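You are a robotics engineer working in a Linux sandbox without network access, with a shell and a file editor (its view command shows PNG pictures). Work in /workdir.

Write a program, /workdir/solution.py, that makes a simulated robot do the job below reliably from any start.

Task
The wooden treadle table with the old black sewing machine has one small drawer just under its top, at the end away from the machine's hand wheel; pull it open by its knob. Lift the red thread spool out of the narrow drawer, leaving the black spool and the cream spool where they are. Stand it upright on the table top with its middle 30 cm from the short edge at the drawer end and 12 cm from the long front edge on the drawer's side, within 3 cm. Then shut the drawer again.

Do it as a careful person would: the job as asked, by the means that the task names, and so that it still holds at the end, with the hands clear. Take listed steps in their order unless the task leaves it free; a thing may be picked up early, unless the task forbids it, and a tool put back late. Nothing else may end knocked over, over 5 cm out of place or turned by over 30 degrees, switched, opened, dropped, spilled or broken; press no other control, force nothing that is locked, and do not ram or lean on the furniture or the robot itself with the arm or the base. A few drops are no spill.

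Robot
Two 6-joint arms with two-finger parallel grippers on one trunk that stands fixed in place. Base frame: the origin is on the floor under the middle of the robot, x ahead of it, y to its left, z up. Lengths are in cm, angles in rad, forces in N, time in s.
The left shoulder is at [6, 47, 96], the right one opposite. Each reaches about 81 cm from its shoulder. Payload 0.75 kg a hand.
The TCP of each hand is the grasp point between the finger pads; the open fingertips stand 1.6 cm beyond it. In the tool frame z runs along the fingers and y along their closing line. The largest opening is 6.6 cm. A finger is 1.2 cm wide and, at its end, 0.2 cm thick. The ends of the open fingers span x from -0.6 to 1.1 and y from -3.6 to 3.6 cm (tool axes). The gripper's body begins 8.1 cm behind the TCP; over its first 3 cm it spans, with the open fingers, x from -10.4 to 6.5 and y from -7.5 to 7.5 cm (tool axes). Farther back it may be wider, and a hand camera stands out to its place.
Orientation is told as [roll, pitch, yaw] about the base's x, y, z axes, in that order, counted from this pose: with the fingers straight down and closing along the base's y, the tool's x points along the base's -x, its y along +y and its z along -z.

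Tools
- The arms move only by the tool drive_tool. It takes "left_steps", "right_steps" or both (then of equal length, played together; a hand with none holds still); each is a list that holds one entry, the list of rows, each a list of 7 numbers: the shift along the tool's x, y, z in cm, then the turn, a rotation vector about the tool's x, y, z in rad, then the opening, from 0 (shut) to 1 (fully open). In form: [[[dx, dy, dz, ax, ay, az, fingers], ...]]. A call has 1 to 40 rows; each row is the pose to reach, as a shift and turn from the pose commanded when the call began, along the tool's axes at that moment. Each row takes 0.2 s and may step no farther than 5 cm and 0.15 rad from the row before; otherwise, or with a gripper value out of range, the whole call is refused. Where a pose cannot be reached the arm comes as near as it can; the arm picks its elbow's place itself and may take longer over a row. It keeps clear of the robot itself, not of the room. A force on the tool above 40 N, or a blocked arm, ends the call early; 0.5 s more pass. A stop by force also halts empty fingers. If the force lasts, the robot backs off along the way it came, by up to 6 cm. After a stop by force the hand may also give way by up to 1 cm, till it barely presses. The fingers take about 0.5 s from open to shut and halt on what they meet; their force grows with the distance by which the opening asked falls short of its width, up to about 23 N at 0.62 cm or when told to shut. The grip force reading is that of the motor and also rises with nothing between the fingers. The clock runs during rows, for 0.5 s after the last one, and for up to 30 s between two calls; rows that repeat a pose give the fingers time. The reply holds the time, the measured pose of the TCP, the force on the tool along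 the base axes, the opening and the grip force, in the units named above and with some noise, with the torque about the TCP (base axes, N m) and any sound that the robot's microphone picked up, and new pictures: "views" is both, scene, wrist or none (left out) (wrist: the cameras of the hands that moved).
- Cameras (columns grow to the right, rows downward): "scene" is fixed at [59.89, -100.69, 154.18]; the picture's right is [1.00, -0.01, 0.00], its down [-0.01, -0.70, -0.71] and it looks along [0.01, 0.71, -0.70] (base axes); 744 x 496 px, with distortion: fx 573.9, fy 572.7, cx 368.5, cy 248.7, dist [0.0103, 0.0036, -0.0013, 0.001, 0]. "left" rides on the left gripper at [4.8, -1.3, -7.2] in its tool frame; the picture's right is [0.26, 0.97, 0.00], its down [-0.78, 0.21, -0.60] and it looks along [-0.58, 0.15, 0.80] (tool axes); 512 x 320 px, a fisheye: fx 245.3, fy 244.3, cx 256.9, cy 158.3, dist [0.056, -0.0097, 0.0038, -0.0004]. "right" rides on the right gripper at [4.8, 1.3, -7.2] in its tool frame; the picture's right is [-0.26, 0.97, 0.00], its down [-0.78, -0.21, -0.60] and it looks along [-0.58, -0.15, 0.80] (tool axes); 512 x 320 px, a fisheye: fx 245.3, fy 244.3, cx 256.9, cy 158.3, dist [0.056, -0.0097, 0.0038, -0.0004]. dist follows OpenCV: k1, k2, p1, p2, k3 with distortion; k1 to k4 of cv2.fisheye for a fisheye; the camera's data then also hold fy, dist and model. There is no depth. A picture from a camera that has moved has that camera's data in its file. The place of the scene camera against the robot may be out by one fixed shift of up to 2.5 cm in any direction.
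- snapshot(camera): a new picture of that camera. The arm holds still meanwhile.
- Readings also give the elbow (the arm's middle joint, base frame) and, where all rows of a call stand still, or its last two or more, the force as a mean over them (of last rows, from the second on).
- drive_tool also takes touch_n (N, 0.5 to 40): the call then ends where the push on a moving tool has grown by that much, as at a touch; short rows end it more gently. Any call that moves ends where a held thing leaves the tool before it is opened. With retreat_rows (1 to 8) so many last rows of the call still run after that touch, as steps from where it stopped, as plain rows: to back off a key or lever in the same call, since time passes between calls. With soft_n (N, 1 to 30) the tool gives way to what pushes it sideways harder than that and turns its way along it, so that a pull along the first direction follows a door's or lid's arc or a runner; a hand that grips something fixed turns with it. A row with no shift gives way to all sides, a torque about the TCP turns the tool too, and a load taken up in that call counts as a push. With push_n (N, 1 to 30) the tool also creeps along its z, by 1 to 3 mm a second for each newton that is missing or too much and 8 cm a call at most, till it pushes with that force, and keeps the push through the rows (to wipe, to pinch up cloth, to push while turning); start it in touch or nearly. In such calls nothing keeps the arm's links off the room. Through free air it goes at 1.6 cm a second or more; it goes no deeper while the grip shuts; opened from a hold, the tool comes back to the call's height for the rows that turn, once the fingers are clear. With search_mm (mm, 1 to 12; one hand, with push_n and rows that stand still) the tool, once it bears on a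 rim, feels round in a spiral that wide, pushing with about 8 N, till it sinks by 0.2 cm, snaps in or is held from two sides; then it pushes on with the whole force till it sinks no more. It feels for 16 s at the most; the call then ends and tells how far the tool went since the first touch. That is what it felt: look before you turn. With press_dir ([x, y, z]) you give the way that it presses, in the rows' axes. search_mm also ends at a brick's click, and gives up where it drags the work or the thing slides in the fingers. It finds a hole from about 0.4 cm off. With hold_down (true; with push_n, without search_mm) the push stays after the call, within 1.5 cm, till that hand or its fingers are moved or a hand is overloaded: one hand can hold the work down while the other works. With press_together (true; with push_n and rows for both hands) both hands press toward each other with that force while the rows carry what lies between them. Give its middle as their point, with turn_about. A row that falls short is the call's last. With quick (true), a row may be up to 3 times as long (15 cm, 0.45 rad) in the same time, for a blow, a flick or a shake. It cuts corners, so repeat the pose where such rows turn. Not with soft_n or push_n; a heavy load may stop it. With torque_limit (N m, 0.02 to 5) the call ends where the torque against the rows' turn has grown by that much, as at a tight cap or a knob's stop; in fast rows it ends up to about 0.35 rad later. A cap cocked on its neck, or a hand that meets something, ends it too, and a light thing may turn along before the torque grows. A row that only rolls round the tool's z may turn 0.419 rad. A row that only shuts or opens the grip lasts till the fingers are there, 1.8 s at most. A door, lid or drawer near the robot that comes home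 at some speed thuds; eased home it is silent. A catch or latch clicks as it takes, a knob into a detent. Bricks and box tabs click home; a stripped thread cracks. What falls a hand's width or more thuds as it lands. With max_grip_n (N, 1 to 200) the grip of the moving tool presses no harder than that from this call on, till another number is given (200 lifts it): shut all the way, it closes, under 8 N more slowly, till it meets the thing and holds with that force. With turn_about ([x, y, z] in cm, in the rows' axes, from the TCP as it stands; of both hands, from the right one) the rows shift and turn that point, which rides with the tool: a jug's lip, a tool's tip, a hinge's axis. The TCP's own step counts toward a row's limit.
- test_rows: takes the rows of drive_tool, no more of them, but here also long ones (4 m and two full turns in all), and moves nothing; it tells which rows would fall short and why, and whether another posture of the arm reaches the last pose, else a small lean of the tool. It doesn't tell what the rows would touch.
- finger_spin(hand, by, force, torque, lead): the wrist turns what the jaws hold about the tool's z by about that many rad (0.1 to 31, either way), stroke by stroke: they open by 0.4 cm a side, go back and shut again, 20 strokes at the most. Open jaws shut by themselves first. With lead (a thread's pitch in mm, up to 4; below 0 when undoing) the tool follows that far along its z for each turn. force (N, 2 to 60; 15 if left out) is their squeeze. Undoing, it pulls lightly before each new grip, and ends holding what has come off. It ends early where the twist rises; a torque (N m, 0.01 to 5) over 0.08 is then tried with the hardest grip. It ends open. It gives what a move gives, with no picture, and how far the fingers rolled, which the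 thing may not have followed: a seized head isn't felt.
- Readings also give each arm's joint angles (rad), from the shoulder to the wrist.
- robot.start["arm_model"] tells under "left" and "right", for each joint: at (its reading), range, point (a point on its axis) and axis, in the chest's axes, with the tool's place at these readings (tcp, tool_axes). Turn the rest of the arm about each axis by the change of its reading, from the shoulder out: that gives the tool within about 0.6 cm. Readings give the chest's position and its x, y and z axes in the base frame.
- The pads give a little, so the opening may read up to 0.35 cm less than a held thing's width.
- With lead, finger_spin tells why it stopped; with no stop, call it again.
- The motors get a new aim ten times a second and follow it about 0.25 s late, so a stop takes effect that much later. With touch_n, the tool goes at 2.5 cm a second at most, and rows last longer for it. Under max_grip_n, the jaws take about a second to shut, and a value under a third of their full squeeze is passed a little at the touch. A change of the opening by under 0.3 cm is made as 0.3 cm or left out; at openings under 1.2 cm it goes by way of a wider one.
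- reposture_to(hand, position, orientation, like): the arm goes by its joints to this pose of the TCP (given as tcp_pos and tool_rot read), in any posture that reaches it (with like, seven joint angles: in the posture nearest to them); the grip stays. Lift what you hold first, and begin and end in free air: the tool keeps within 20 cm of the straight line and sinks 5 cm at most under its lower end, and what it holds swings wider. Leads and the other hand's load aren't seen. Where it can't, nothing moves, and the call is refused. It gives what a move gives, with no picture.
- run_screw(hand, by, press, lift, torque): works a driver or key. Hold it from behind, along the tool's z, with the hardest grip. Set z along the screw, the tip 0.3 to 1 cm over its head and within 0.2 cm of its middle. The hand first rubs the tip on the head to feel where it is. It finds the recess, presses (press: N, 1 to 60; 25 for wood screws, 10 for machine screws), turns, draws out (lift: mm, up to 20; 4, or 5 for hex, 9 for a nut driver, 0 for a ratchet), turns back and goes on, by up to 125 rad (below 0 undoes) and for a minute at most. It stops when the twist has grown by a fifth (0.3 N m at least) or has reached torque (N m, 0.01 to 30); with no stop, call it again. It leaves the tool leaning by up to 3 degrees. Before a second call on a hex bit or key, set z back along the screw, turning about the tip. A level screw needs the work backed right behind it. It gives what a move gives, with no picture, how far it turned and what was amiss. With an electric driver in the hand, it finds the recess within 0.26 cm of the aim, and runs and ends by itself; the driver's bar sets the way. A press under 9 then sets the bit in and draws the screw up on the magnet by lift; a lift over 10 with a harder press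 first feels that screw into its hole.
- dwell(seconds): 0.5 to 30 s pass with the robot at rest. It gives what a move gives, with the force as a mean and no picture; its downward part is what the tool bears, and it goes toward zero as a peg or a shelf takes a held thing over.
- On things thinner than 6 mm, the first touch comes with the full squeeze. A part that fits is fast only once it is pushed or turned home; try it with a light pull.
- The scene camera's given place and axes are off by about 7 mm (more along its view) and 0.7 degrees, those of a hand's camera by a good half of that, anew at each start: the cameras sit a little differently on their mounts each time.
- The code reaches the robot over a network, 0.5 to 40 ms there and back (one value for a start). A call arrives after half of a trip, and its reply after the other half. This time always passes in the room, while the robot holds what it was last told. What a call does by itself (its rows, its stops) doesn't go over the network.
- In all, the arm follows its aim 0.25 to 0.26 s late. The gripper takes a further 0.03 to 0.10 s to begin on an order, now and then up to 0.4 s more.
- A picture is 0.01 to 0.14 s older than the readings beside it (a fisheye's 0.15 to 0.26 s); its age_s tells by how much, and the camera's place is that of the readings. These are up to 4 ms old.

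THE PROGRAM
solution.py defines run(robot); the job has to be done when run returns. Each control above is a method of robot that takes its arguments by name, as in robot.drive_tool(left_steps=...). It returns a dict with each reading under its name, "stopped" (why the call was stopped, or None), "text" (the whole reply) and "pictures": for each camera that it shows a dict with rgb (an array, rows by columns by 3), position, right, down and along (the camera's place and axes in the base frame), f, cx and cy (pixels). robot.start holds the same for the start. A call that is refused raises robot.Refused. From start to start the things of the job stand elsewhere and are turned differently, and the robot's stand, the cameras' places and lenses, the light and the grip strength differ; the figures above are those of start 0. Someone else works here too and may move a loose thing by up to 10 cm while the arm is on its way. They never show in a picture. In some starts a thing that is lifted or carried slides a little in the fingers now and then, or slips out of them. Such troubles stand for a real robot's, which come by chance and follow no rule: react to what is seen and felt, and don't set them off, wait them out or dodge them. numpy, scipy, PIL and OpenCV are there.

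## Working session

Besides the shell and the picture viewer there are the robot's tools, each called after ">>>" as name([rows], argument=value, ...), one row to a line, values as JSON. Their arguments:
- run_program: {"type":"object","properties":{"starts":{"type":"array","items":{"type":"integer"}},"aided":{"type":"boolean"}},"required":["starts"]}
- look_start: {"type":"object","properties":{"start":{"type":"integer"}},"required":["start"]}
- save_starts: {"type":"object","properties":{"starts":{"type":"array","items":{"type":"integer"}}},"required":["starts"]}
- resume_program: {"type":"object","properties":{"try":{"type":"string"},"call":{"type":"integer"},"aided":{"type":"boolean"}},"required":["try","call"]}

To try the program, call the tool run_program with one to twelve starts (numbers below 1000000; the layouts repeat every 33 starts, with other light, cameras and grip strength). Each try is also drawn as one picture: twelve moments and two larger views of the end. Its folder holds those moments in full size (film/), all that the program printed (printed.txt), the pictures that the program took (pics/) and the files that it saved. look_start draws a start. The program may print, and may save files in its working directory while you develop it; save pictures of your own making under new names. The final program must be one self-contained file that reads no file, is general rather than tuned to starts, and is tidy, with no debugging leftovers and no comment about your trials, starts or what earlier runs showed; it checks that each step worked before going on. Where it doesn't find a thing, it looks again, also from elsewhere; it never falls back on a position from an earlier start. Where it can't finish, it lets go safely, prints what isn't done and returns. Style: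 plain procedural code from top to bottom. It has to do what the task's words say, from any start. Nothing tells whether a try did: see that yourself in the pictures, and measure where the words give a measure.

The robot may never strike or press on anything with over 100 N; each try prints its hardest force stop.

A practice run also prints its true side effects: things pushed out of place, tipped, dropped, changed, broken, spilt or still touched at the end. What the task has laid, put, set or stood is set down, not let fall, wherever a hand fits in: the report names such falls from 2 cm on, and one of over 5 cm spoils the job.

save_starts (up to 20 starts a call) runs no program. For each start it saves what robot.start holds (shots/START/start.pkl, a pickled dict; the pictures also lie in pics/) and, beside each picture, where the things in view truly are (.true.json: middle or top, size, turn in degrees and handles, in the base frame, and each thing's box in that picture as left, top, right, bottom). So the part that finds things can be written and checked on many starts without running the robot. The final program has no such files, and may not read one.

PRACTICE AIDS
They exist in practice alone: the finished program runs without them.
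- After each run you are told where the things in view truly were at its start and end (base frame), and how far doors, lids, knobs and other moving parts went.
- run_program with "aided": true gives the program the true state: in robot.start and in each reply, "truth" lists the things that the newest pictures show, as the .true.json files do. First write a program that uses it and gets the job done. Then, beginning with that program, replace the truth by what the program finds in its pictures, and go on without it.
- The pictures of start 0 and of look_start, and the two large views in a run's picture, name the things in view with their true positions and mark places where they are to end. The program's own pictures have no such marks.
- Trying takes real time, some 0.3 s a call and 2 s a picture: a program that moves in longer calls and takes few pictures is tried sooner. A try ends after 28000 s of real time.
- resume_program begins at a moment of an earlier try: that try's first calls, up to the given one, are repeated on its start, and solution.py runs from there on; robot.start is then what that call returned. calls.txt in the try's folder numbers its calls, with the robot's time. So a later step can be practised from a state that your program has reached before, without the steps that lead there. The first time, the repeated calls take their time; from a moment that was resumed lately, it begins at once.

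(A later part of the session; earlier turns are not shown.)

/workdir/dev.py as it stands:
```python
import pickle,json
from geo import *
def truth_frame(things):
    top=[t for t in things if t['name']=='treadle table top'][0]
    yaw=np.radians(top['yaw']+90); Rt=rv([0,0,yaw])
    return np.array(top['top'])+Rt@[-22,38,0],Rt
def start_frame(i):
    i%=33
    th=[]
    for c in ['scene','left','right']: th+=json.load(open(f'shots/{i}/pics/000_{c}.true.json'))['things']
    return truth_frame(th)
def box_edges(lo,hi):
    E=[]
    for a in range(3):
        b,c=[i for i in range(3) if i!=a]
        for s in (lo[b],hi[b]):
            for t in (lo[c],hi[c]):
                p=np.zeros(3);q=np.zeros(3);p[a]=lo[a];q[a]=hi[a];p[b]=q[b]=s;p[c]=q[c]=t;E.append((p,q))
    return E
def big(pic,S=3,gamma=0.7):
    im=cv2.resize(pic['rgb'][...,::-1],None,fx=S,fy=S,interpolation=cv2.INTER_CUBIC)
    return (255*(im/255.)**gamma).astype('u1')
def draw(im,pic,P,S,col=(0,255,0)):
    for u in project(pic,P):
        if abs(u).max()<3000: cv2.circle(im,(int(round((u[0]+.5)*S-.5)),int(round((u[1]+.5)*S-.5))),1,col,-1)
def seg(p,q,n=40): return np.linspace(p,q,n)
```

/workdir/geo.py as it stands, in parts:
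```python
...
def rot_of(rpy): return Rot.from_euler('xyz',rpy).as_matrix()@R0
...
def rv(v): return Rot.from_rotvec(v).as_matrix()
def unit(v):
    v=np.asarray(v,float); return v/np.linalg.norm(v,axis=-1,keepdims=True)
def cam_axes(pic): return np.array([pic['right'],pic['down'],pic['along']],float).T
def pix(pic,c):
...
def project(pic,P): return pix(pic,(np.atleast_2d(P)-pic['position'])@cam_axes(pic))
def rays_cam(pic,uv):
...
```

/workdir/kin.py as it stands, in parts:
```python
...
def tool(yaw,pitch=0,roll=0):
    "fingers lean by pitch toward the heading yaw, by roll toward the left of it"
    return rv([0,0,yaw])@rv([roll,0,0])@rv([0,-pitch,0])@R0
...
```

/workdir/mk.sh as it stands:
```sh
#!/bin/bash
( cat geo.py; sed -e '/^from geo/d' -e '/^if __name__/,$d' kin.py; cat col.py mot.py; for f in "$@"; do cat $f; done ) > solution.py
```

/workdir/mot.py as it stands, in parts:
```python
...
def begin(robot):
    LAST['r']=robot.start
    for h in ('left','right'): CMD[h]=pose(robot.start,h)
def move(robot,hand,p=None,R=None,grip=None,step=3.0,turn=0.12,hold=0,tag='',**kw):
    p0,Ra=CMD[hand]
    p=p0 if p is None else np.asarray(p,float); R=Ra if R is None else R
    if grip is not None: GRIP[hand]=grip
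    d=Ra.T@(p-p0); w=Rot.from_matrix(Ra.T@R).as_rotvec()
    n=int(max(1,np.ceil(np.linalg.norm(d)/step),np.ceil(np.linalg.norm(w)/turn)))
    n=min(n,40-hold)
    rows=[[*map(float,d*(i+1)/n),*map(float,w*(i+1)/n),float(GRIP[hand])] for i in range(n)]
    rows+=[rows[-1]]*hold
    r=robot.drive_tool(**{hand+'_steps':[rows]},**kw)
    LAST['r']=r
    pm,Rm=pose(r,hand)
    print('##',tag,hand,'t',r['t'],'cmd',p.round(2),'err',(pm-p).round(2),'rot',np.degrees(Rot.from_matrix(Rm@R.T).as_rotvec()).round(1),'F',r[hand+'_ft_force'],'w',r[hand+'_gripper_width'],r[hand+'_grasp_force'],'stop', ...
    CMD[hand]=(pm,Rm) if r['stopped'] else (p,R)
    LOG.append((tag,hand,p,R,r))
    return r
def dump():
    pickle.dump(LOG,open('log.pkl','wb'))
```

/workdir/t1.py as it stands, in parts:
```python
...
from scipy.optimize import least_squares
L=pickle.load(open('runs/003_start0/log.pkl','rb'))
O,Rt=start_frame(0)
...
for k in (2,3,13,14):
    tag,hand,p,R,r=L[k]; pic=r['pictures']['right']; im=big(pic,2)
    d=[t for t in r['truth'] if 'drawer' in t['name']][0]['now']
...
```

View /workdir/z.png

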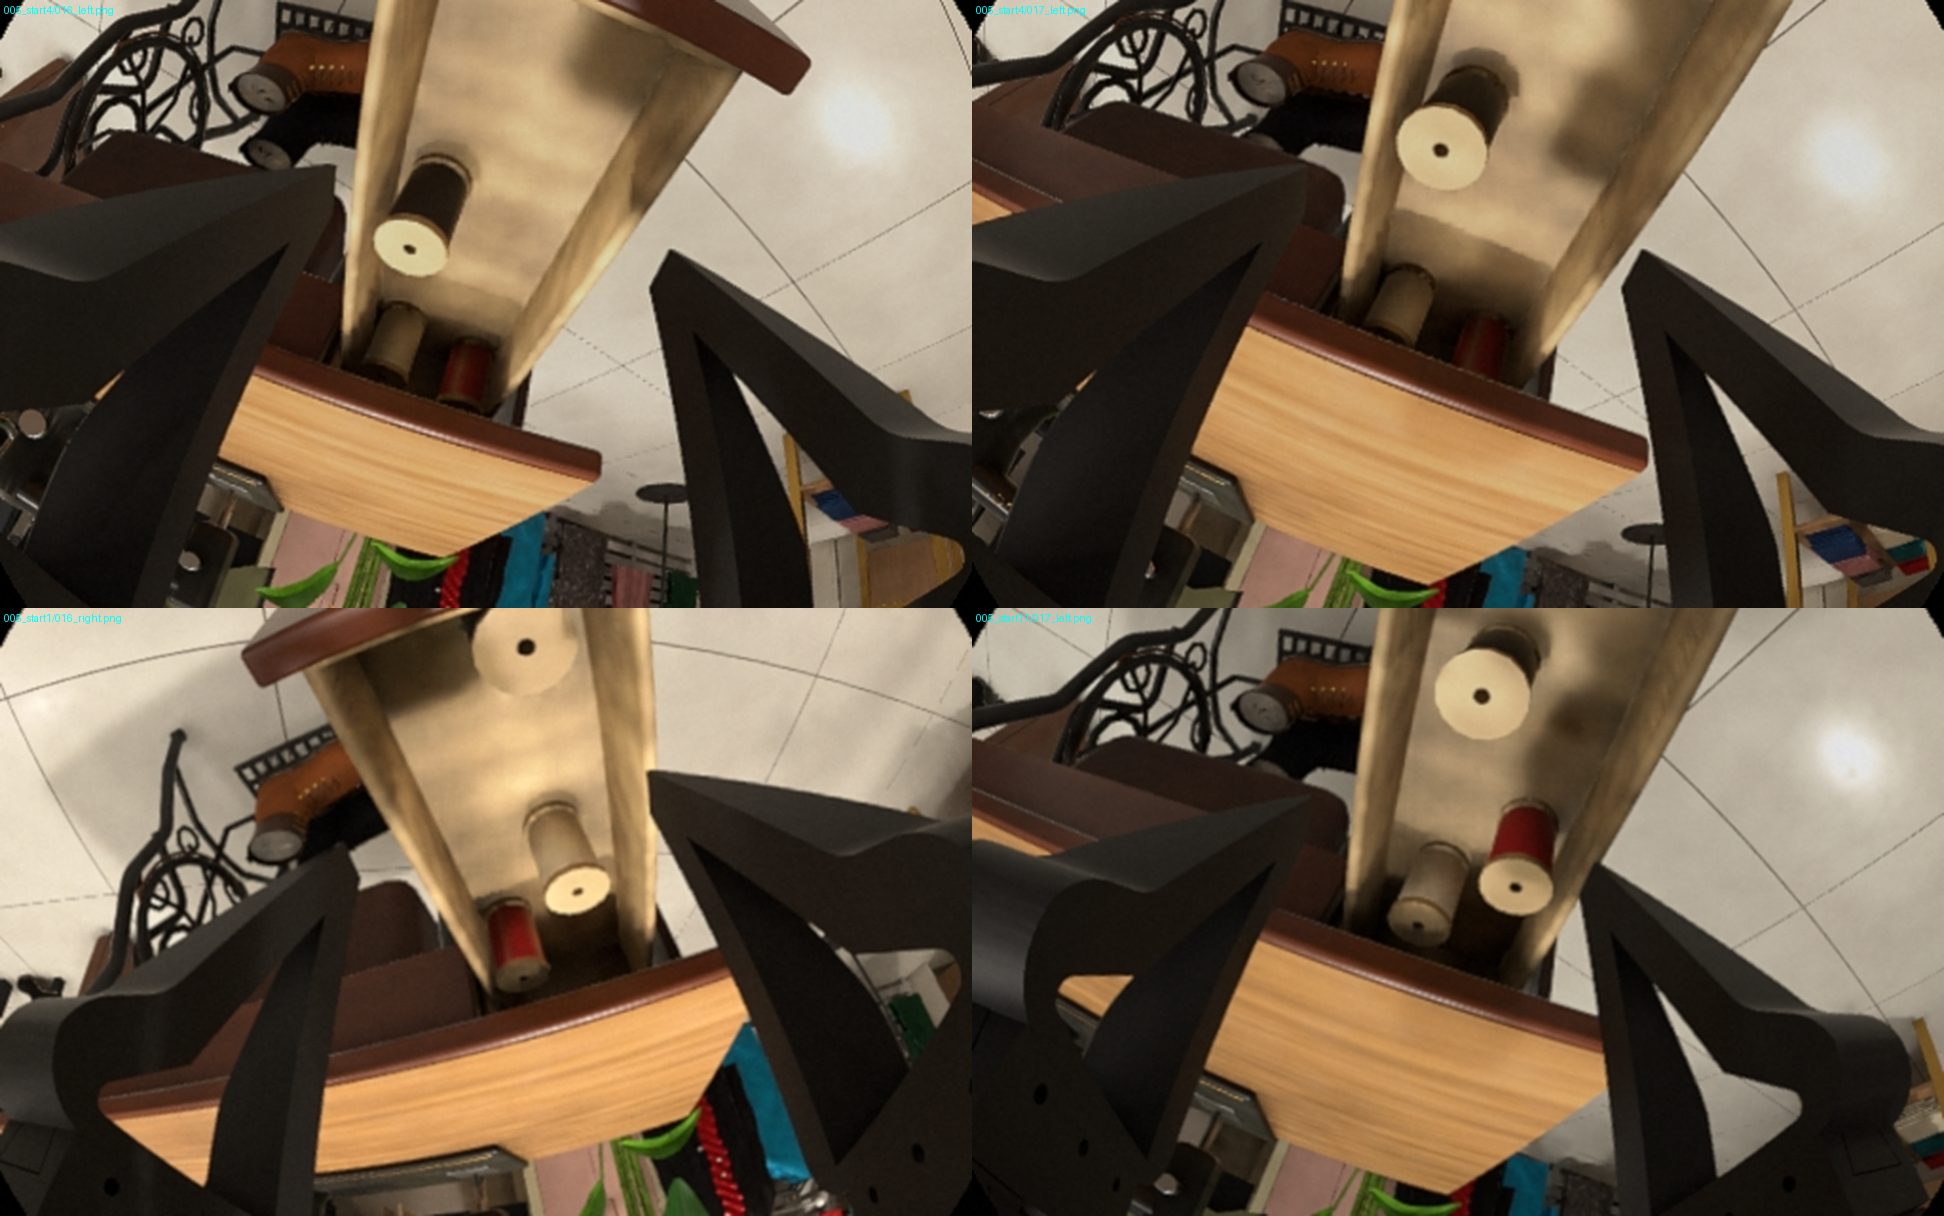

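```bash
cd /workdir; cat > pnp.py <<'E'
from dev import *
import sys
L=pickle.load(open('runs/005_start11/log.pkl','rb'))
L2=pickle.load(open('runs/003_start0/log.pkl','rb'))
tiles=[]
for (LL,k) in ((L,-3),(L,-1),(L2,13),(L,2)):
    tag,hand,p,R,r=LL[k]; pic=r['pictures'][hand]; im=big(pic,2)
    for x in range(0,512,50):
        cv2.putText(im,str(x),(2*x,10),0,.35,(0,0,255))
        for y in range(0,320,50): cv2.circle(im,(2*x,2*y),1,(255,0,0),-1)
    tiles.append(im)
cv2.imwrite('z.png',np.vstack([np.hstack(tiles[:2]),np.hstack(tiles[2:])]))
E
python3 pnp.py
```

```text
(no output)
```

View /workdir/z.png

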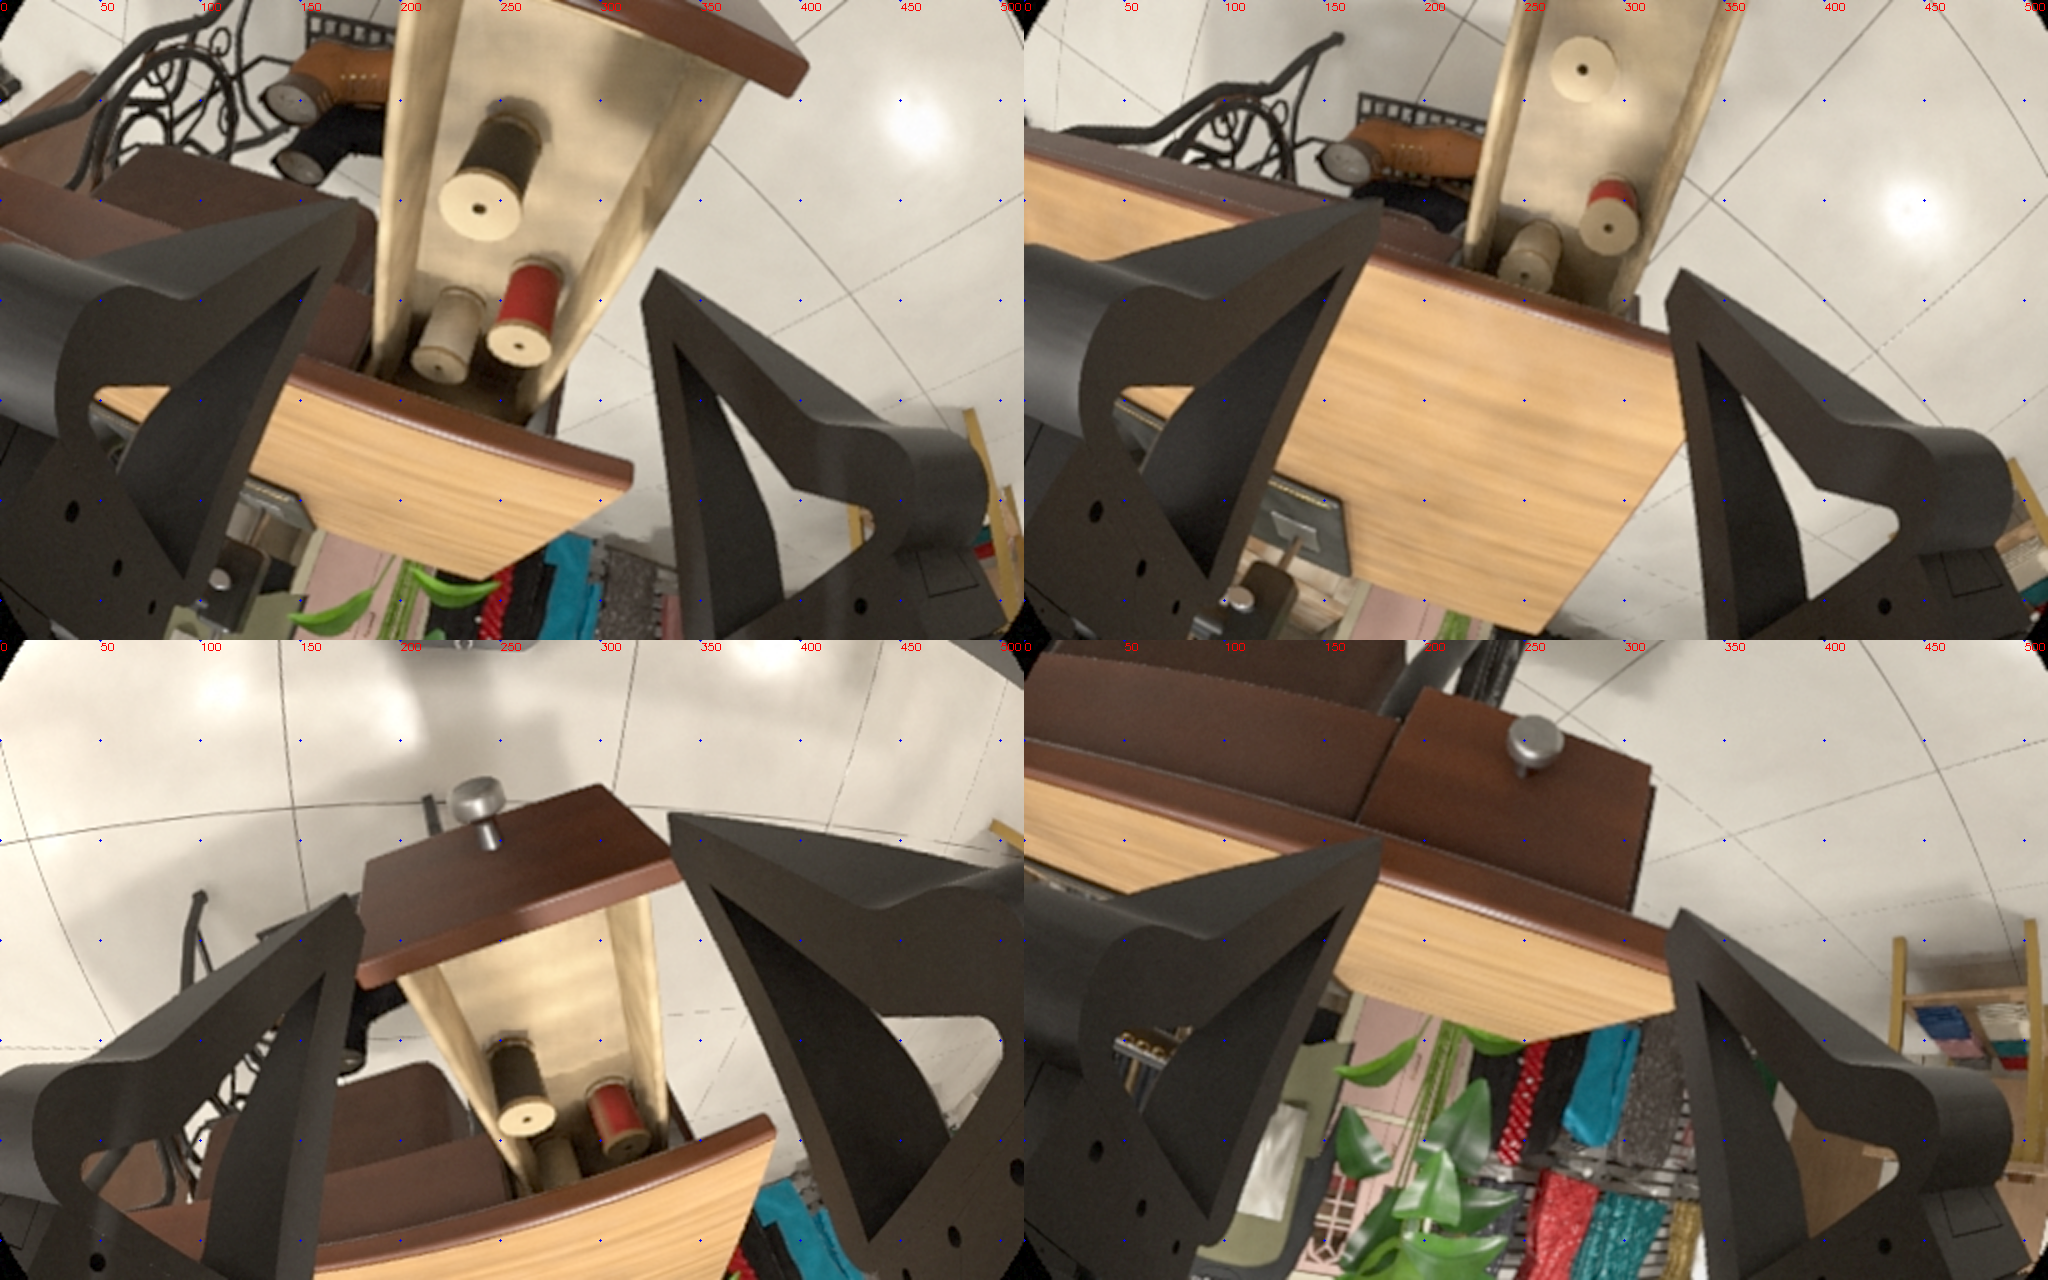

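```bash
cd /workdir; cat > pnp2.py <<'E'
from dev import *
from scipy.optimize import least_squares
L=pickle.load(open('runs/005_start11/log.pkl','rb')); L2=pickle.load(open('runs/003_start0/log.pkl','rb'))
V=[(L[-3],11,(0,0),22.5),(L[-1],11,(1024,0),22.5),(L2[13],0,(0,640),20.47),(L[2],11,(1024,640),0)]
dims=dict(a=0.3,th=2.0,uf=2.7,t=1.3,hw=6.5,wb=-12,wt=-3.2,ow=5.6,wh=-6,iw=4.8,kf=-0.5,vc=-11.45)
def obs(D):
    a=D['a'];vc=D['vc']
    X=(1,0,0);Y=(0,1,0);Z=(0,0,1)
    def common(d): return dict(fe=((a,0,0),Y),le=((0,-a,0),X),be=((44-a,0,0),Y),lo=((0.1,0,-D['th']),Y),
        woP=((0,vc+D['ow'],D['wh']),X),woM=((0,vc-D['ow'],D['wh']),X),fjP=((0,vc+D['iw'],-9.3),X),fjM=((0,vc-D['iw'],-9.3),X),
        tf=((D['uf']-d,0,D['wt']),Y),tb=((D['uf']+D['t']-d,0,D['wt']),Y),sM=((D['uf']-d,vc-D['hw'],0),Z),sP=((D['uf']-d,vc+D['hw'],0),Z),
        c=((a,-a,0),None),cl=((.1,-.1,-D['th']),None),cb=((44-a,-a,0),None),
        tfP=((D['uf']-d,vc+D['hw'],D['wt']),None),tbP=((D['uf']+D['t']-d,vc+D['hw'],D['wt']),None),tfM=((D['uf']-d,vc-D['hw'],D['wt']),None),tbM=((D['uf']+D['t']-d,vc-D['hw'],D['wt']),None),
        bP=((D['uf']-d,vc+D['hw'],D['wb']),None),bM=((D['uf']-d,vc-D['hw'],D['wb']),None),kf=((D['kf']-d,vc,-7.6),None),ks=((D['uf']-d,vc,-7.6),None))
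    return [common(v[3]) for v in V]
M=[dict(c=[(628,488)],cl=[(632,465)],cb=[(483,580)],fe=[(285,382),(450,437)],lo=[(298,360),(450,405)],tfP=[(808,65)],tbP=[(792,97)],woP=[(748,80),(650,230),(560,378)],woM=[(400,0),(386,180),(372,350)],fjM=[(460,0),(435,150),(410,290)],fjP=[(620,190),(570,280)]),
 dict(fe=[(1024,152),(1230,222),(1365,268),(1670,357)],le=[(1685,440),(1545,632)],woM=[(1518,0),(1468,230)],woP=[(1748,12),(1645,275)]),
 dict(c=[(774,1138)],cl=[(768,1114)],fe=[(315,1272),(560,1212)],le=[(725,1262)],bP=[(600,784)],bM=[(368,862)],tfM=[(357,972)],tbM=[(368,989)],tf=[(500,922),(660,862)],tb=[(500,943),(680,882)],kf=[(476,791)],ks=[(490,845)],woM=[(398,978),(470,1105)],woP=[(651,897),(665,1100)]),
 dict(bM=[(1424,687)],bP=[(1651,767)],sM=[(1360,820)],sP=[(1628,908)],kf=[(1535,736)],fe=[(1024,778),(1240,838),(1380,882),(1668,972)],lo=[(1024,742),(1360,822),(1630,912)],cb=[(1535,1043)],le=[(1674,1008)],be=[(1345,988)])]
SP=[[((-10.7,-12.6),(479,208)),((-3.1,-9),(518,346)),((1.3,-12.6),(437,368))],[((-10.7,-12.6),(1583,69)),((-3.1,-9),(1607,228)),((1.3,-12.6),(1524,275))],[((-3.86,-14.33),(527,1119)),((3.36,-9.1),(630,1145))],[]]
def res(x):
    D=dict(zip(dims,x[:len(dims)])); out=[]
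    for i,(G,(e,st,off,d)) in enumerate(zip(obs(D),V)):
        pic=e[4]['pictures'][e[1]]; O,Rt=start_frame(st); y=x[len(dims)+6*i:][:6]
        o=(pic['position']-O)@Rt+y[:3]; A=rv(y[3:])@Rt.T@cam_axes(pic)
        items=[(G[k],u) for k,us in M[i].items() for u in us]+[(((*p,-4.3),None),u) for p,u in SP[i]]
        for (p,t),u in items:
            r=A@rays_cam(pic,(np.array(u)-off+.5)/2-.5)[0]; q=unit(np.array(p)-o)
            if t is None: out+=list(np.cross(r,q)*245)
            else: out.append(r@unit(np.cross(q,t))*245)
        out+=list(y[:3]/2)
    return np.array(out)
s=least_squares(res,np.r_[list(dims.values()),np.zeros(24)],loss='soft_l1')
print(dict(zip(dims,s.x[:len(dims)].round(2).tolist())),np.sqrt(np.mean(s.fun**2)))
y=s.x[len(dims):].reshape(-1,6); print(y[:,:3].round(2),np.degrees(y[:,3:]).round(1))
E
python3 pnp2.py
```

```text
{'a': 0.75, 'th': 1.54, 'uf': 1.82, 't': 0.91, 'hw': 5.69, 'wb': -10.18, 'wt': -2.13, 'ow': 5.07, 'wh': -3.87, 'iw': 4.5, 'kf': -0.52, 'vc': -11.33} 1.0387074951999757
[[-1.4   0.19  0.34]
 [-0.04  0.46  0.55]
 [ 0.03 -0.01 -0.76]
 [-0.66  0.86  0.6 ]] [[ 1.4  2.1 -0.8]
 [-0.6  1.9 -0.8]
 [ 2.1  0.3 -0.1]
 [ 0.   1.3 -0.7]]
```

```bash
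cd /workdir; sed -i "s/^    print('##'/    if VERB: print('##'/; s/^CMD={}/VERB=False; CMD={}/" mot.py; cat > exp4.py <<'E'
r_=np.radians
def run(robot):
    begin(robot)
    yaw=r_(-25); Rt=rv([0,0,yaw]); O=np.array([55.9,-36.8,76])+Rt@[-22,38,0]
    W=lambda *a: O+Rt@np.array(a,float)
    hand='left'
    try:
        move(robot,hand,W(-8,2,12),tool(yaw-r_(60),r_(10)),tag='a',views='wrist')
        move(robot,hand,W(-8,3,-3),tool(yaw-r_(75),r_(25)),tag='b',views='wrist')
        move(robot,hand,W(-6,4,-9),tool(yaw-r_(75),r_(45)),tag='c',views='wrist')
        move(robot,hand,W(2,5,-10),tool(yaw-r_(75),r_(50)),tag='d',views='wrist')
        move(robot,hand,W(-12,3,-10),tool(yaw-r_(75),r_(45)),tag='e',views='wrist')
        move(robot,hand,W(-10,2,8),tool(yaw-r_(40),r_(10)),tag='f',views='wrist')
        move(robot,hand,W(-8,-11,4),tool(yaw,r_(30)),tag='g',views='wrist')
        move(robot,hand,W(-4,-10,1),tool(yaw,r_(30)),tag='h',views='wrist')
        move(robot,hand,W(-12,-10,5),tool(yaw,r_(-15)),tag='i',views='wrist')
        move(robot,hand,W(-12,-14,14),tool(yaw,r_(-15),r_(-10)),tag='j',views='wrist')
        move(robot,hand,W(-8,-20,8),tool(yaw+r_(30),r_(10),r_(-10)),tag='k',views='wrist')
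    finally: dump()
E
./mk.sh exp4.py
```

```text
(no output)
```

>>> resume_program(try="005_start11", call=15, aided=true)

```text
start 11: the program ran to its end; ended at 44 s after 11 calls; force stops 0; side effects: old spool was dragged, not carried; picture: runs/006_start11/film.png
truly, at the start (base frame, cm): treadle table drawer middle [60.1, -9.4, 68.4], slid to 0.0 (shut 0.0, open 22.5); treadle table top top [55.9, -36.8, 76.0], turned -115.0 degrees; old sewing machine hand wheel middle [56.9, -61.7, 89.2], turned to -0.0 degrees (shut 0.0, open 360.0)
truly, at the end (base frame, cm): treadle table drawer middle [39.7, 0.1, 68.4], slid to 22.5 (shut 0.0, open 22.5); thread spool middle [45.4, 0.1, 69.2], turned -130.0 degrees; treadle table top top [55.9, -36.8, 76.0], turned -115.0 degrees; thread spool middle [37.0, 0.0, 69.2], turned -135.0 degrees; thread spool middle [47.9, -5.0, 69.2], turned -135.0 degrees; old sewing machine hand wheel middle [56.9, -61.7, 89.2], turned to -0.0 degrees (shut 0.0, open 360.0)
truly, parts that move: treadle table drawer slides from 0 (shut) to 225 (open) mm: 0 at the start, 0 to 225 on the way, 225 at the end; old sewing machine hand wheel turns from 0 (shut) to 360 (open) degrees: -0 at the start, -0 to -0 on the way, -0 at the end
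```

```bash
cd /workdir; cat > pnp.py <<'E'
from dev import *
import sys
L=pickle.load(open('runs/006_start11/log.pkl','rb'))
tiles=[]
for k in (1,2,3,4,7,9):
    tag,hand,p,R,r=L[k]; pic=r['pictures'][hand]; im=big(pic,2)[:520]
    tiles.append(im)
cv2.imwrite('z.png',np.vstack([np.hstack(tiles[i:i+2]) for i in (0,2,4)]))
E
python3 pnp.py
```

```text
(no output)
```

View /workdir/z.png

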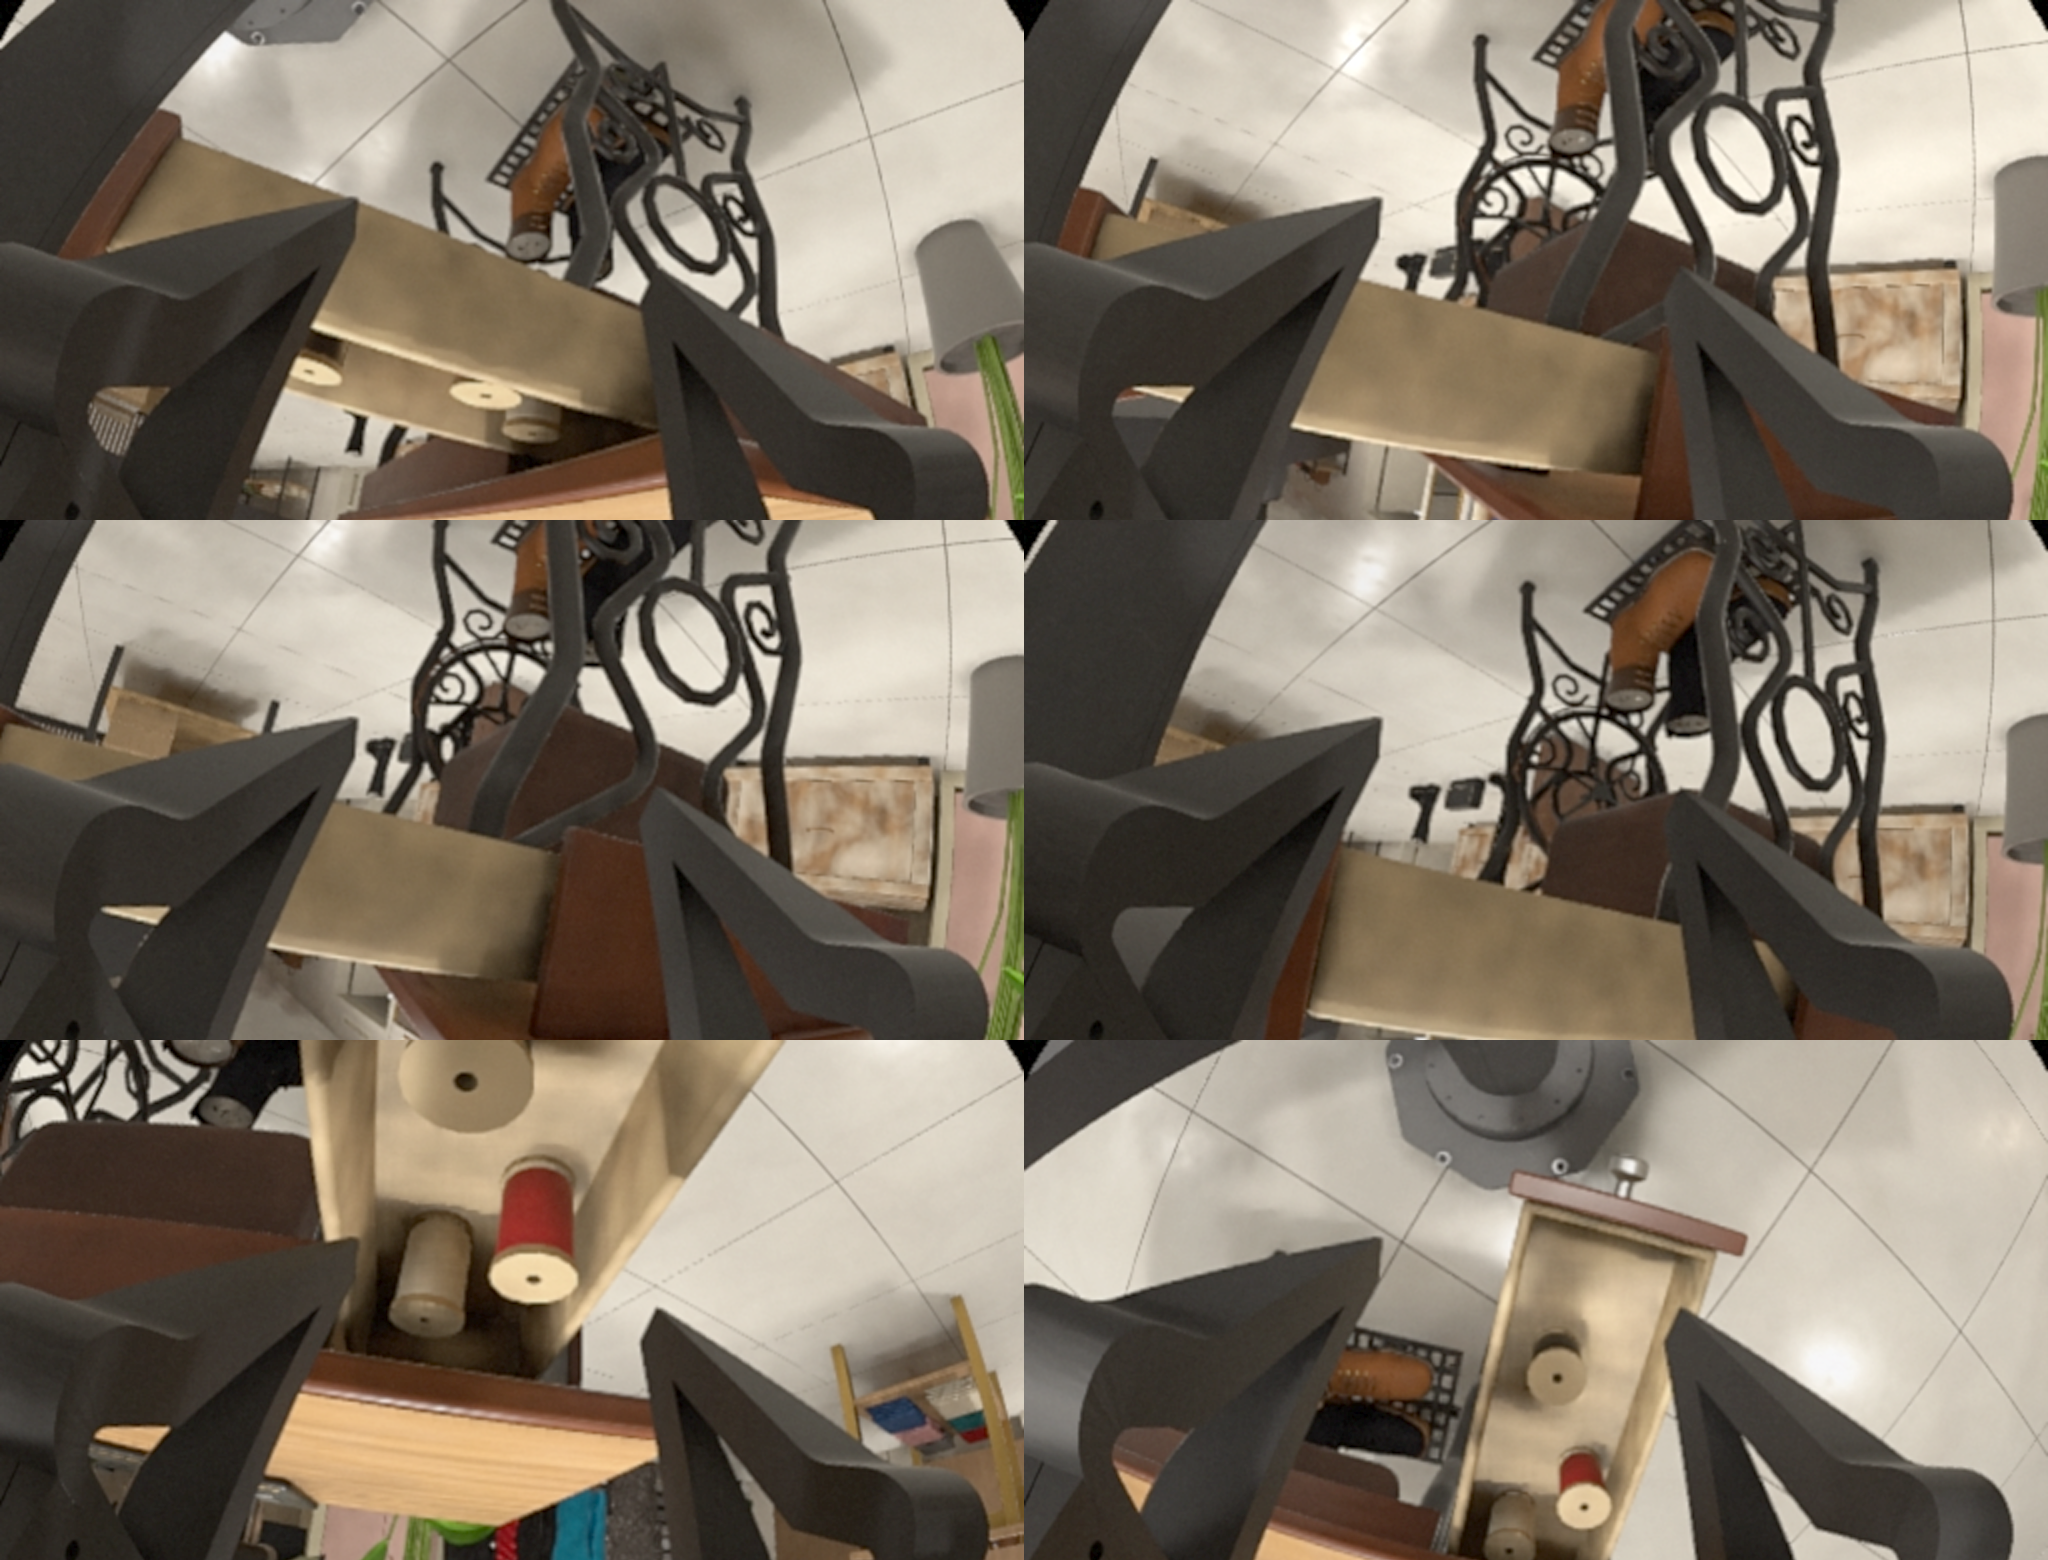

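```bash
cd /workdir; cat > t3.py <<'E'
from dev import *
rows=[]
for hand,cs in (('left',[(175,100),(335,135)]),('right',[(177,135),(337,95)])):
    for c in cs:
        t=[]
        for i in (0,2,4,7,9,11,18,20,22,29):
            pic=pickle.load(open(f'shots/{i}/start.pkl','rb'))['pictures'][hand]
            im=big(pic,4,0.55)[(c[1]-22)*4:(c[1]+28)*4,(c[0]-25)*4:(c[0]+25)*4].copy()
            cv2.drawMarker(im,(100,88),(0,0,255),0,8); t.append(im)
        rows.append(np.hstack(t))
cv2.imwrite('z.png',np.vstack(rows))
for i in (0,2,4,7,20):
    s=pickle.load(open(f'shots/{i}/start.pkl','rb'))
    for hand in('left','right'):
        pic=s['pictures'][hand]; p=np.array(s[hand+'_tcp_pos']); R=rot_of(s[hand+'_tool_rot'])
        print(i,hand,((pic['position']-p)@R).round(2),(pic['along']@R).round(3),pic['f'],pic['cx'],pic['cy'],s[hand+'_gripper_width'],project(pic,p+np.array([[0.25,-3.3,1.6],[0.25,3.3,1.6]])@R.T).round(1).tolist())
E
python3 t3.py
```

```text
0 left [ 4.88 -1.26 -7.24] [-0.577  0.153  0.803] 245.3 256.9 158.3 6.6 [[178.2, 106.3], [330.4, 141.3]]
0 right [ 4.79  1.31 -7.29] [-0.577 -0.152  0.803] 245.3 256.9 158.3 6.6 [[181.5, 139.6], [333.4, 104.2]]
2 left [ 4.88 -1.25 -7.25] [-0.576  0.152  0.803] 245.3 256.9 158.3 6.6 [[178.3, 106.5], [330.3, 141.5]]
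2 right [ 4.76  1.34 -7.32] [-0.576 -0.153  0.803] 245.3 256.9 158.3 6.6 [[181.1, 138.5], [332.7, 103.3]]
4 left [ 4.8  -1.36 -7.27] [-0.576  0.152  0.803] 245.3 256.9 158.3 6.6 [[181.2, 104.9], [333.1, 140.2]]
4 right [ 4.91  1.24 -7.31] [-0.577 -0.153  0.803] 245.3 256.9 158.3 6.6 [[184.3, 141.2], [335.4, 106.2]]
7 left [ 4.85 -1.2  -7.25] [-0.578  0.153  0.801] 245.3 256.9 158.3 6.6 [[177.1, 104.6], [329.5, 139.8]]
7 right [ 4.75  1.28 -7.35] [-0.577 -0.153  0.802] 245.3 256.9 158.3 6.6 [[182.4, 137.5], [334.0, 102.2]]
20 left [ 4.8  -1.23 -7.25] [-0.578  0.153  0.802] 245.3 256.9 158.3 6.6 [[178.1, 103.9], [330.7, 139.5]]
20 right [ 4.75  1.23 -7.35] [-0.577 -0.153  0.802] 245.3 256.9 158.3 6.6 [[183.2, 137.3], [335.0, 101.9]]
```

View /workdir/z.png

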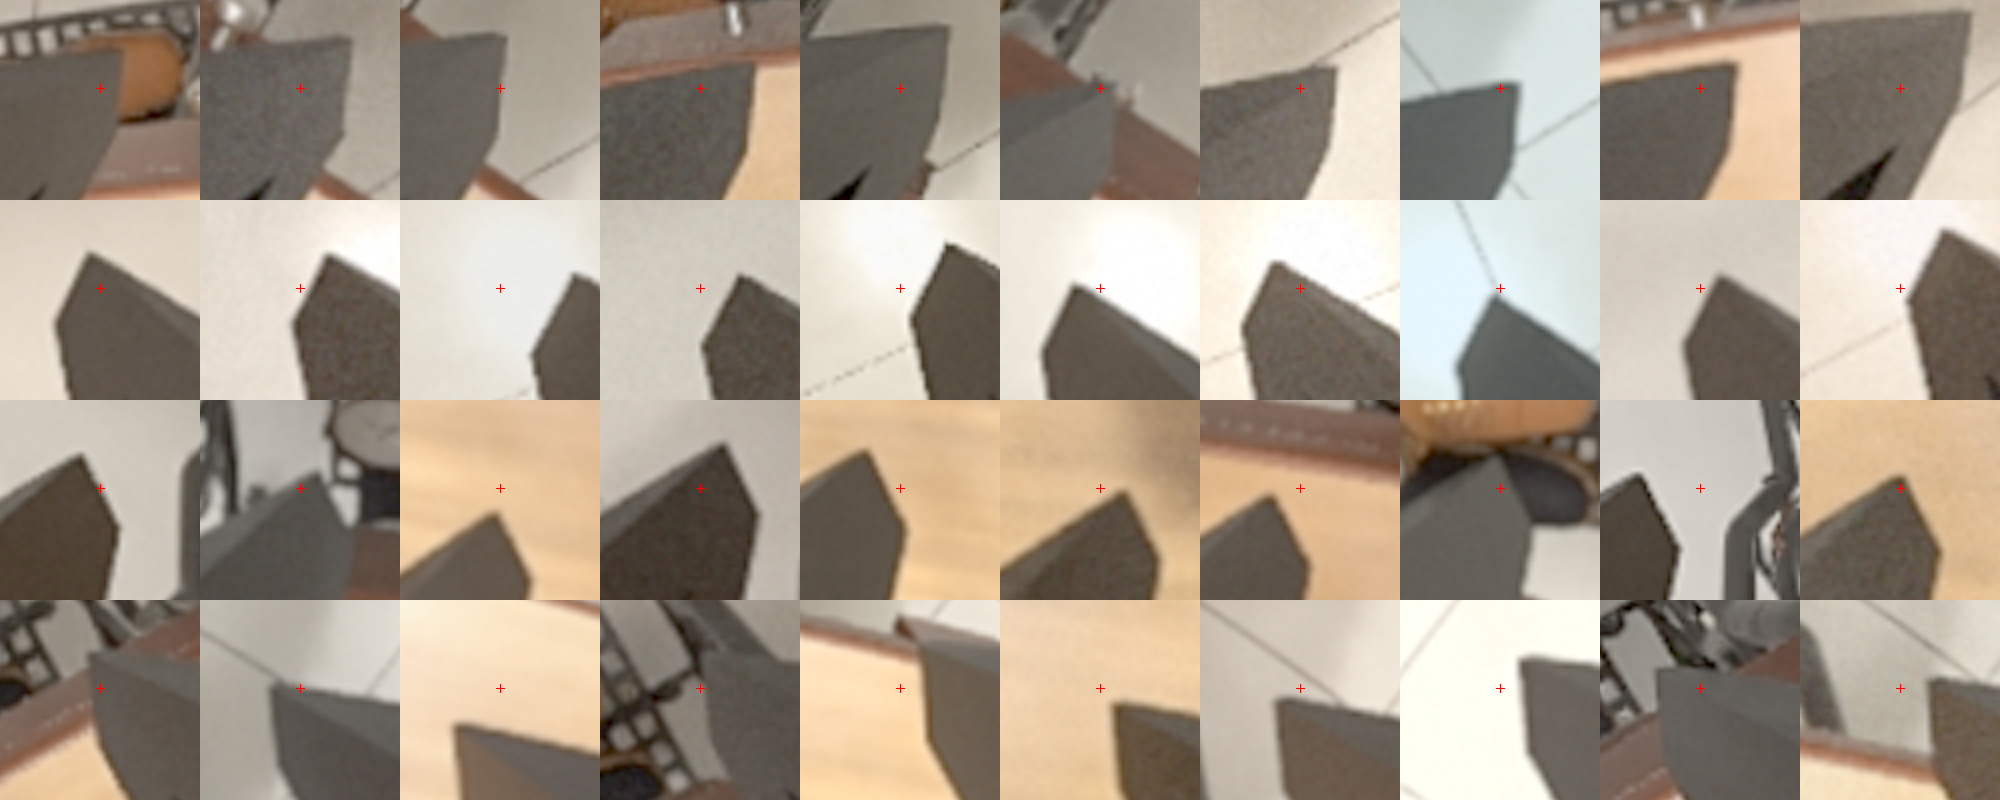

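```bash
cd /workdir; cat > vis0.py <<'E'
from dev import *
from scipy.optimize import least_squares
def channels(pic):
    if 'light' not in pic:
        rgb=cv2.GaussianBlur(pic['rgb'].astype(np.float32),(0,0),0.6)
        pic['light']=np.sqrt(rgb.mean(2)+4)*8
        pic['warm']=rgb[...,0]-rgb[...,2]
    return pic
def sample(img,uv):
    sh=uv.shape[:-1]; m=uv.reshape(sh[0],-1,2).astype(np.float32)
    return cv2.remap(img,m[...,0],m[...,1],cv2.INTER_LINEAR,borderMode=cv2.BORDER_REPLICATE).reshape(sh+img.shape[2:])
def seek(img,uv,n,reach):
    s=np.arange(-reach-2,reach+2.01,0.5); t=n[:,::-1]*[1,-1]
    prof=sum(sample(img,(uv+k*t)[:,None]+s[:,None]*n[:,None]) for k in (-1.5,0,1.5))/3
    g=prof[:,6:]-prof[:,:-6]; s=s[3:-3]
    i=1+np.argmax((g*np.exp(-0.5*(s/reach)**2))[:,1:-1],1); j=np.arange(len(uv))
    for _ in range(2): i=np.clip(i+(g[j,i+1]>g[j,i])-1*(g[j,i-1]>g[j,i]),1,len(s)-2)
    a,b,c=g[j,i-1],g[j,i],g[j,i+1]
    return s[i]+0.25*np.clip((a-c)/np.minimum(a-2*b+c,-1e-6),-2,2),b
def normals(f,P,T,S):
    uv=f(P); t=unit(f(P+0.05*T)-uv); n=t[:,::-1]*[1,-1]
    return uv,n*np.sign(np.sum(n*(f(P+0.05*S)-uv),1))[:,None]
MOUNT={h:(np.array([4.82,s*1.29,-7.28]),np.array([[-s*0.256,0.967,0],[-0.776,-s*0.205,-0.596],[-0.577,-s*0.153,0.802]]).T) for h,s in (('left',-1),('right',1))}
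for h in MOUNT: MOUNT[h]=(MOUNT[h][0],Rot.from_matrix(MOUNT[h][1]).as_matrix())
def moved(view,x): return view[0]+x[:3],rv(x[3:6])@view[1]
def seen(pic,view,P): return pix(pic,(P-view[0])@view[1])
E
cat > t4.py <<'E'
from vis0 import *
# xa xb y0 | inner edge dx dy | outer edge dx dy, start y
F0=np.array([-0.3,0.8,0.0,-0.39,0.05,0.2,0.5,0.1])
def fedges(F,w):
    P=[];T=[];S=[]
    for s in (-1,1):
        a=np.array([F[0],s*(w/2+F[2]),1.6]); b=np.array([F[1],s*(w/2+F[2]),1.6]); b2=np.array([F[1],s*(w/2+F[7]),1.6])
        da=np.array([F[3],s*F[4],-1]); db=np.array([F[5],s*F[6],-1])
        for k in np.linspace(.2,.8,6): P.append(a+k*(b-a));T.append(unit(b-a));S.append([0,-s*.5,1])
        for k in np.linspace(.3,3,12): P.append(a+k*da);T.append(unit(da));S.append([-1,-s,0])
        for k in np.linspace(.3,3,12): P.append(b2+k*db);T.append(unit(db));S.append([1,s,1])
    return np.array(P),np.array(T),np.array(S,float)
def fit(pic,hand,w,F,x=None):
    channels(pic); P,T,S=fedges(F,w)
    if x is None:
        best=[]
        uv,n=normals(lambda Q:seen(pic,MOUNT[hand],Q),P,T,S)
        sh=np.stack(np.meshgrid(np.arange(-30,31,2.),np.arange(-30,31,2.)),-1).reshape(-1,1,2)
        sc=np.clip(sample(pic['light'],uv+sh+4*n)-sample(pic['light'],uv+sh-4*n),-10,25).sum(1)
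        d=sh[np.argmax(sc),0]; x=np.r_[-MOUNT[hand][1]@[d[0],d[1],0]*9/245,0,0,0]
    for reach in (8,5,3,3):
        uv,n=normals(lambda Q:seen(pic,moved(MOUNT[hand],x),Q),P,T,S)
        o,g=seek(pic['light'],uv,n,reach); tg=uv+o[:,None]*n; wt=np.clip(g/20,0,1)*(g>5)
        f=lambda x:np.r_[wt*np.sum((seen(pic,moved(MOUNT[hand],x),P)-tg)*n,1)/0.7,x[:3]/0.25,x[3:]/0.005]
        s=least_squares(f,x,loss='soft_l1'); x=s.x
    return x,tg,n,wt,np.sqrt(np.mean(s.fun[:-6]**2))*.7
D=[]
for i in range(33):
    s=pickle.load(open(f'shots/{i}/start.pkl','rb'))
    for h in ('left','right'): D.append((s['pictures'][h],h,6.6))
F=F0.copy(); X=[None]*len(D)
for it in range(5):
    R=[fit(*d,F,x) for d,x in zip(D,X)]; X=[r[0] for r in R]
    def g(z):
        P=fedges(z[:8],6.6)[0]; xs=z[8:].reshape(-1,6)
        return np.concatenate([np.r_[r[3]*np.sum((seen(d[0],moved(MOUNT[d[1]],x),P)-r[1])*r[2],1)/.7,x[:3]/.25,x[3:]/.005] for d,r,x in zip(D,R,xs)])
    sp=np.zeros((len(D)*66,8+6*len(D)),bool); sp[:,:8]=1
    for i in range(len(D)): sp[66*i:66*i+66,8+6*i:14+6*i]=1
    s=least_squares(g,np.r_[F,np.ravel(X)],jac_sparsity=sp,loss='soft_l1',x_scale='jac',max_nfev=30); F=s.x[:8]; X=list(s.x[8:].reshape(-1,6))
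    print(F.round(3),np.median([r[4] for r in R]).round(2),np.max([r[4] for r in R]).round(2))
X=np.array(X); print(X[::2].mean(0).round(3),X[1::2].mean(0).round(3),X.std(0).round(3))
t=[]
for i in (0,1,4,9):
    im=big(D[i][0],2)[100:500,200:850].copy()
    for u in seen(D[i][0],moved(MOUNT[D[i][1]],X[i]),fedges(F,6.6)[0]): cv2.circle(im,(int(u[0]*2+1-200),int(u[1]*2+1-100)),1,(0,255,0),-1)
    t.append(im)
cv2.imwrite('z.png',np.vstack([np.hstack(t[:2]),np.hstack(t[2:])]))
E
time python3 t4.py
```

```text
[-0.126  0.809 -0.019 -0.36   0.098  0.222  0.365  0.202] 1.69 2.05
[-0.146  0.786 -0.02  -0.354  0.096  0.218  0.376  0.278] 0.29 1.4
[-0.154  0.78  -0.013 -0.353  0.095  0.217  0.38   0.281] 0.23 1.13
[-0.155  0.78  -0.013 -0.353  0.095  0.217  0.38   0.28 ] 0.23 1.12
[-0.155  0.779 -0.013 -0.353  0.095  0.217  0.38   0.281] 0.23 1.13
[-0.036 -0.058  0.003  0.001  0.001 -0.003] [ 0.004  0.018  0.097 -0.002 -0.     0.001] [0.311 0.26  0.387 0.008 0.004 0.011]
real	0m12.468s
user	0m12.150s
sys	0m0.283s
```

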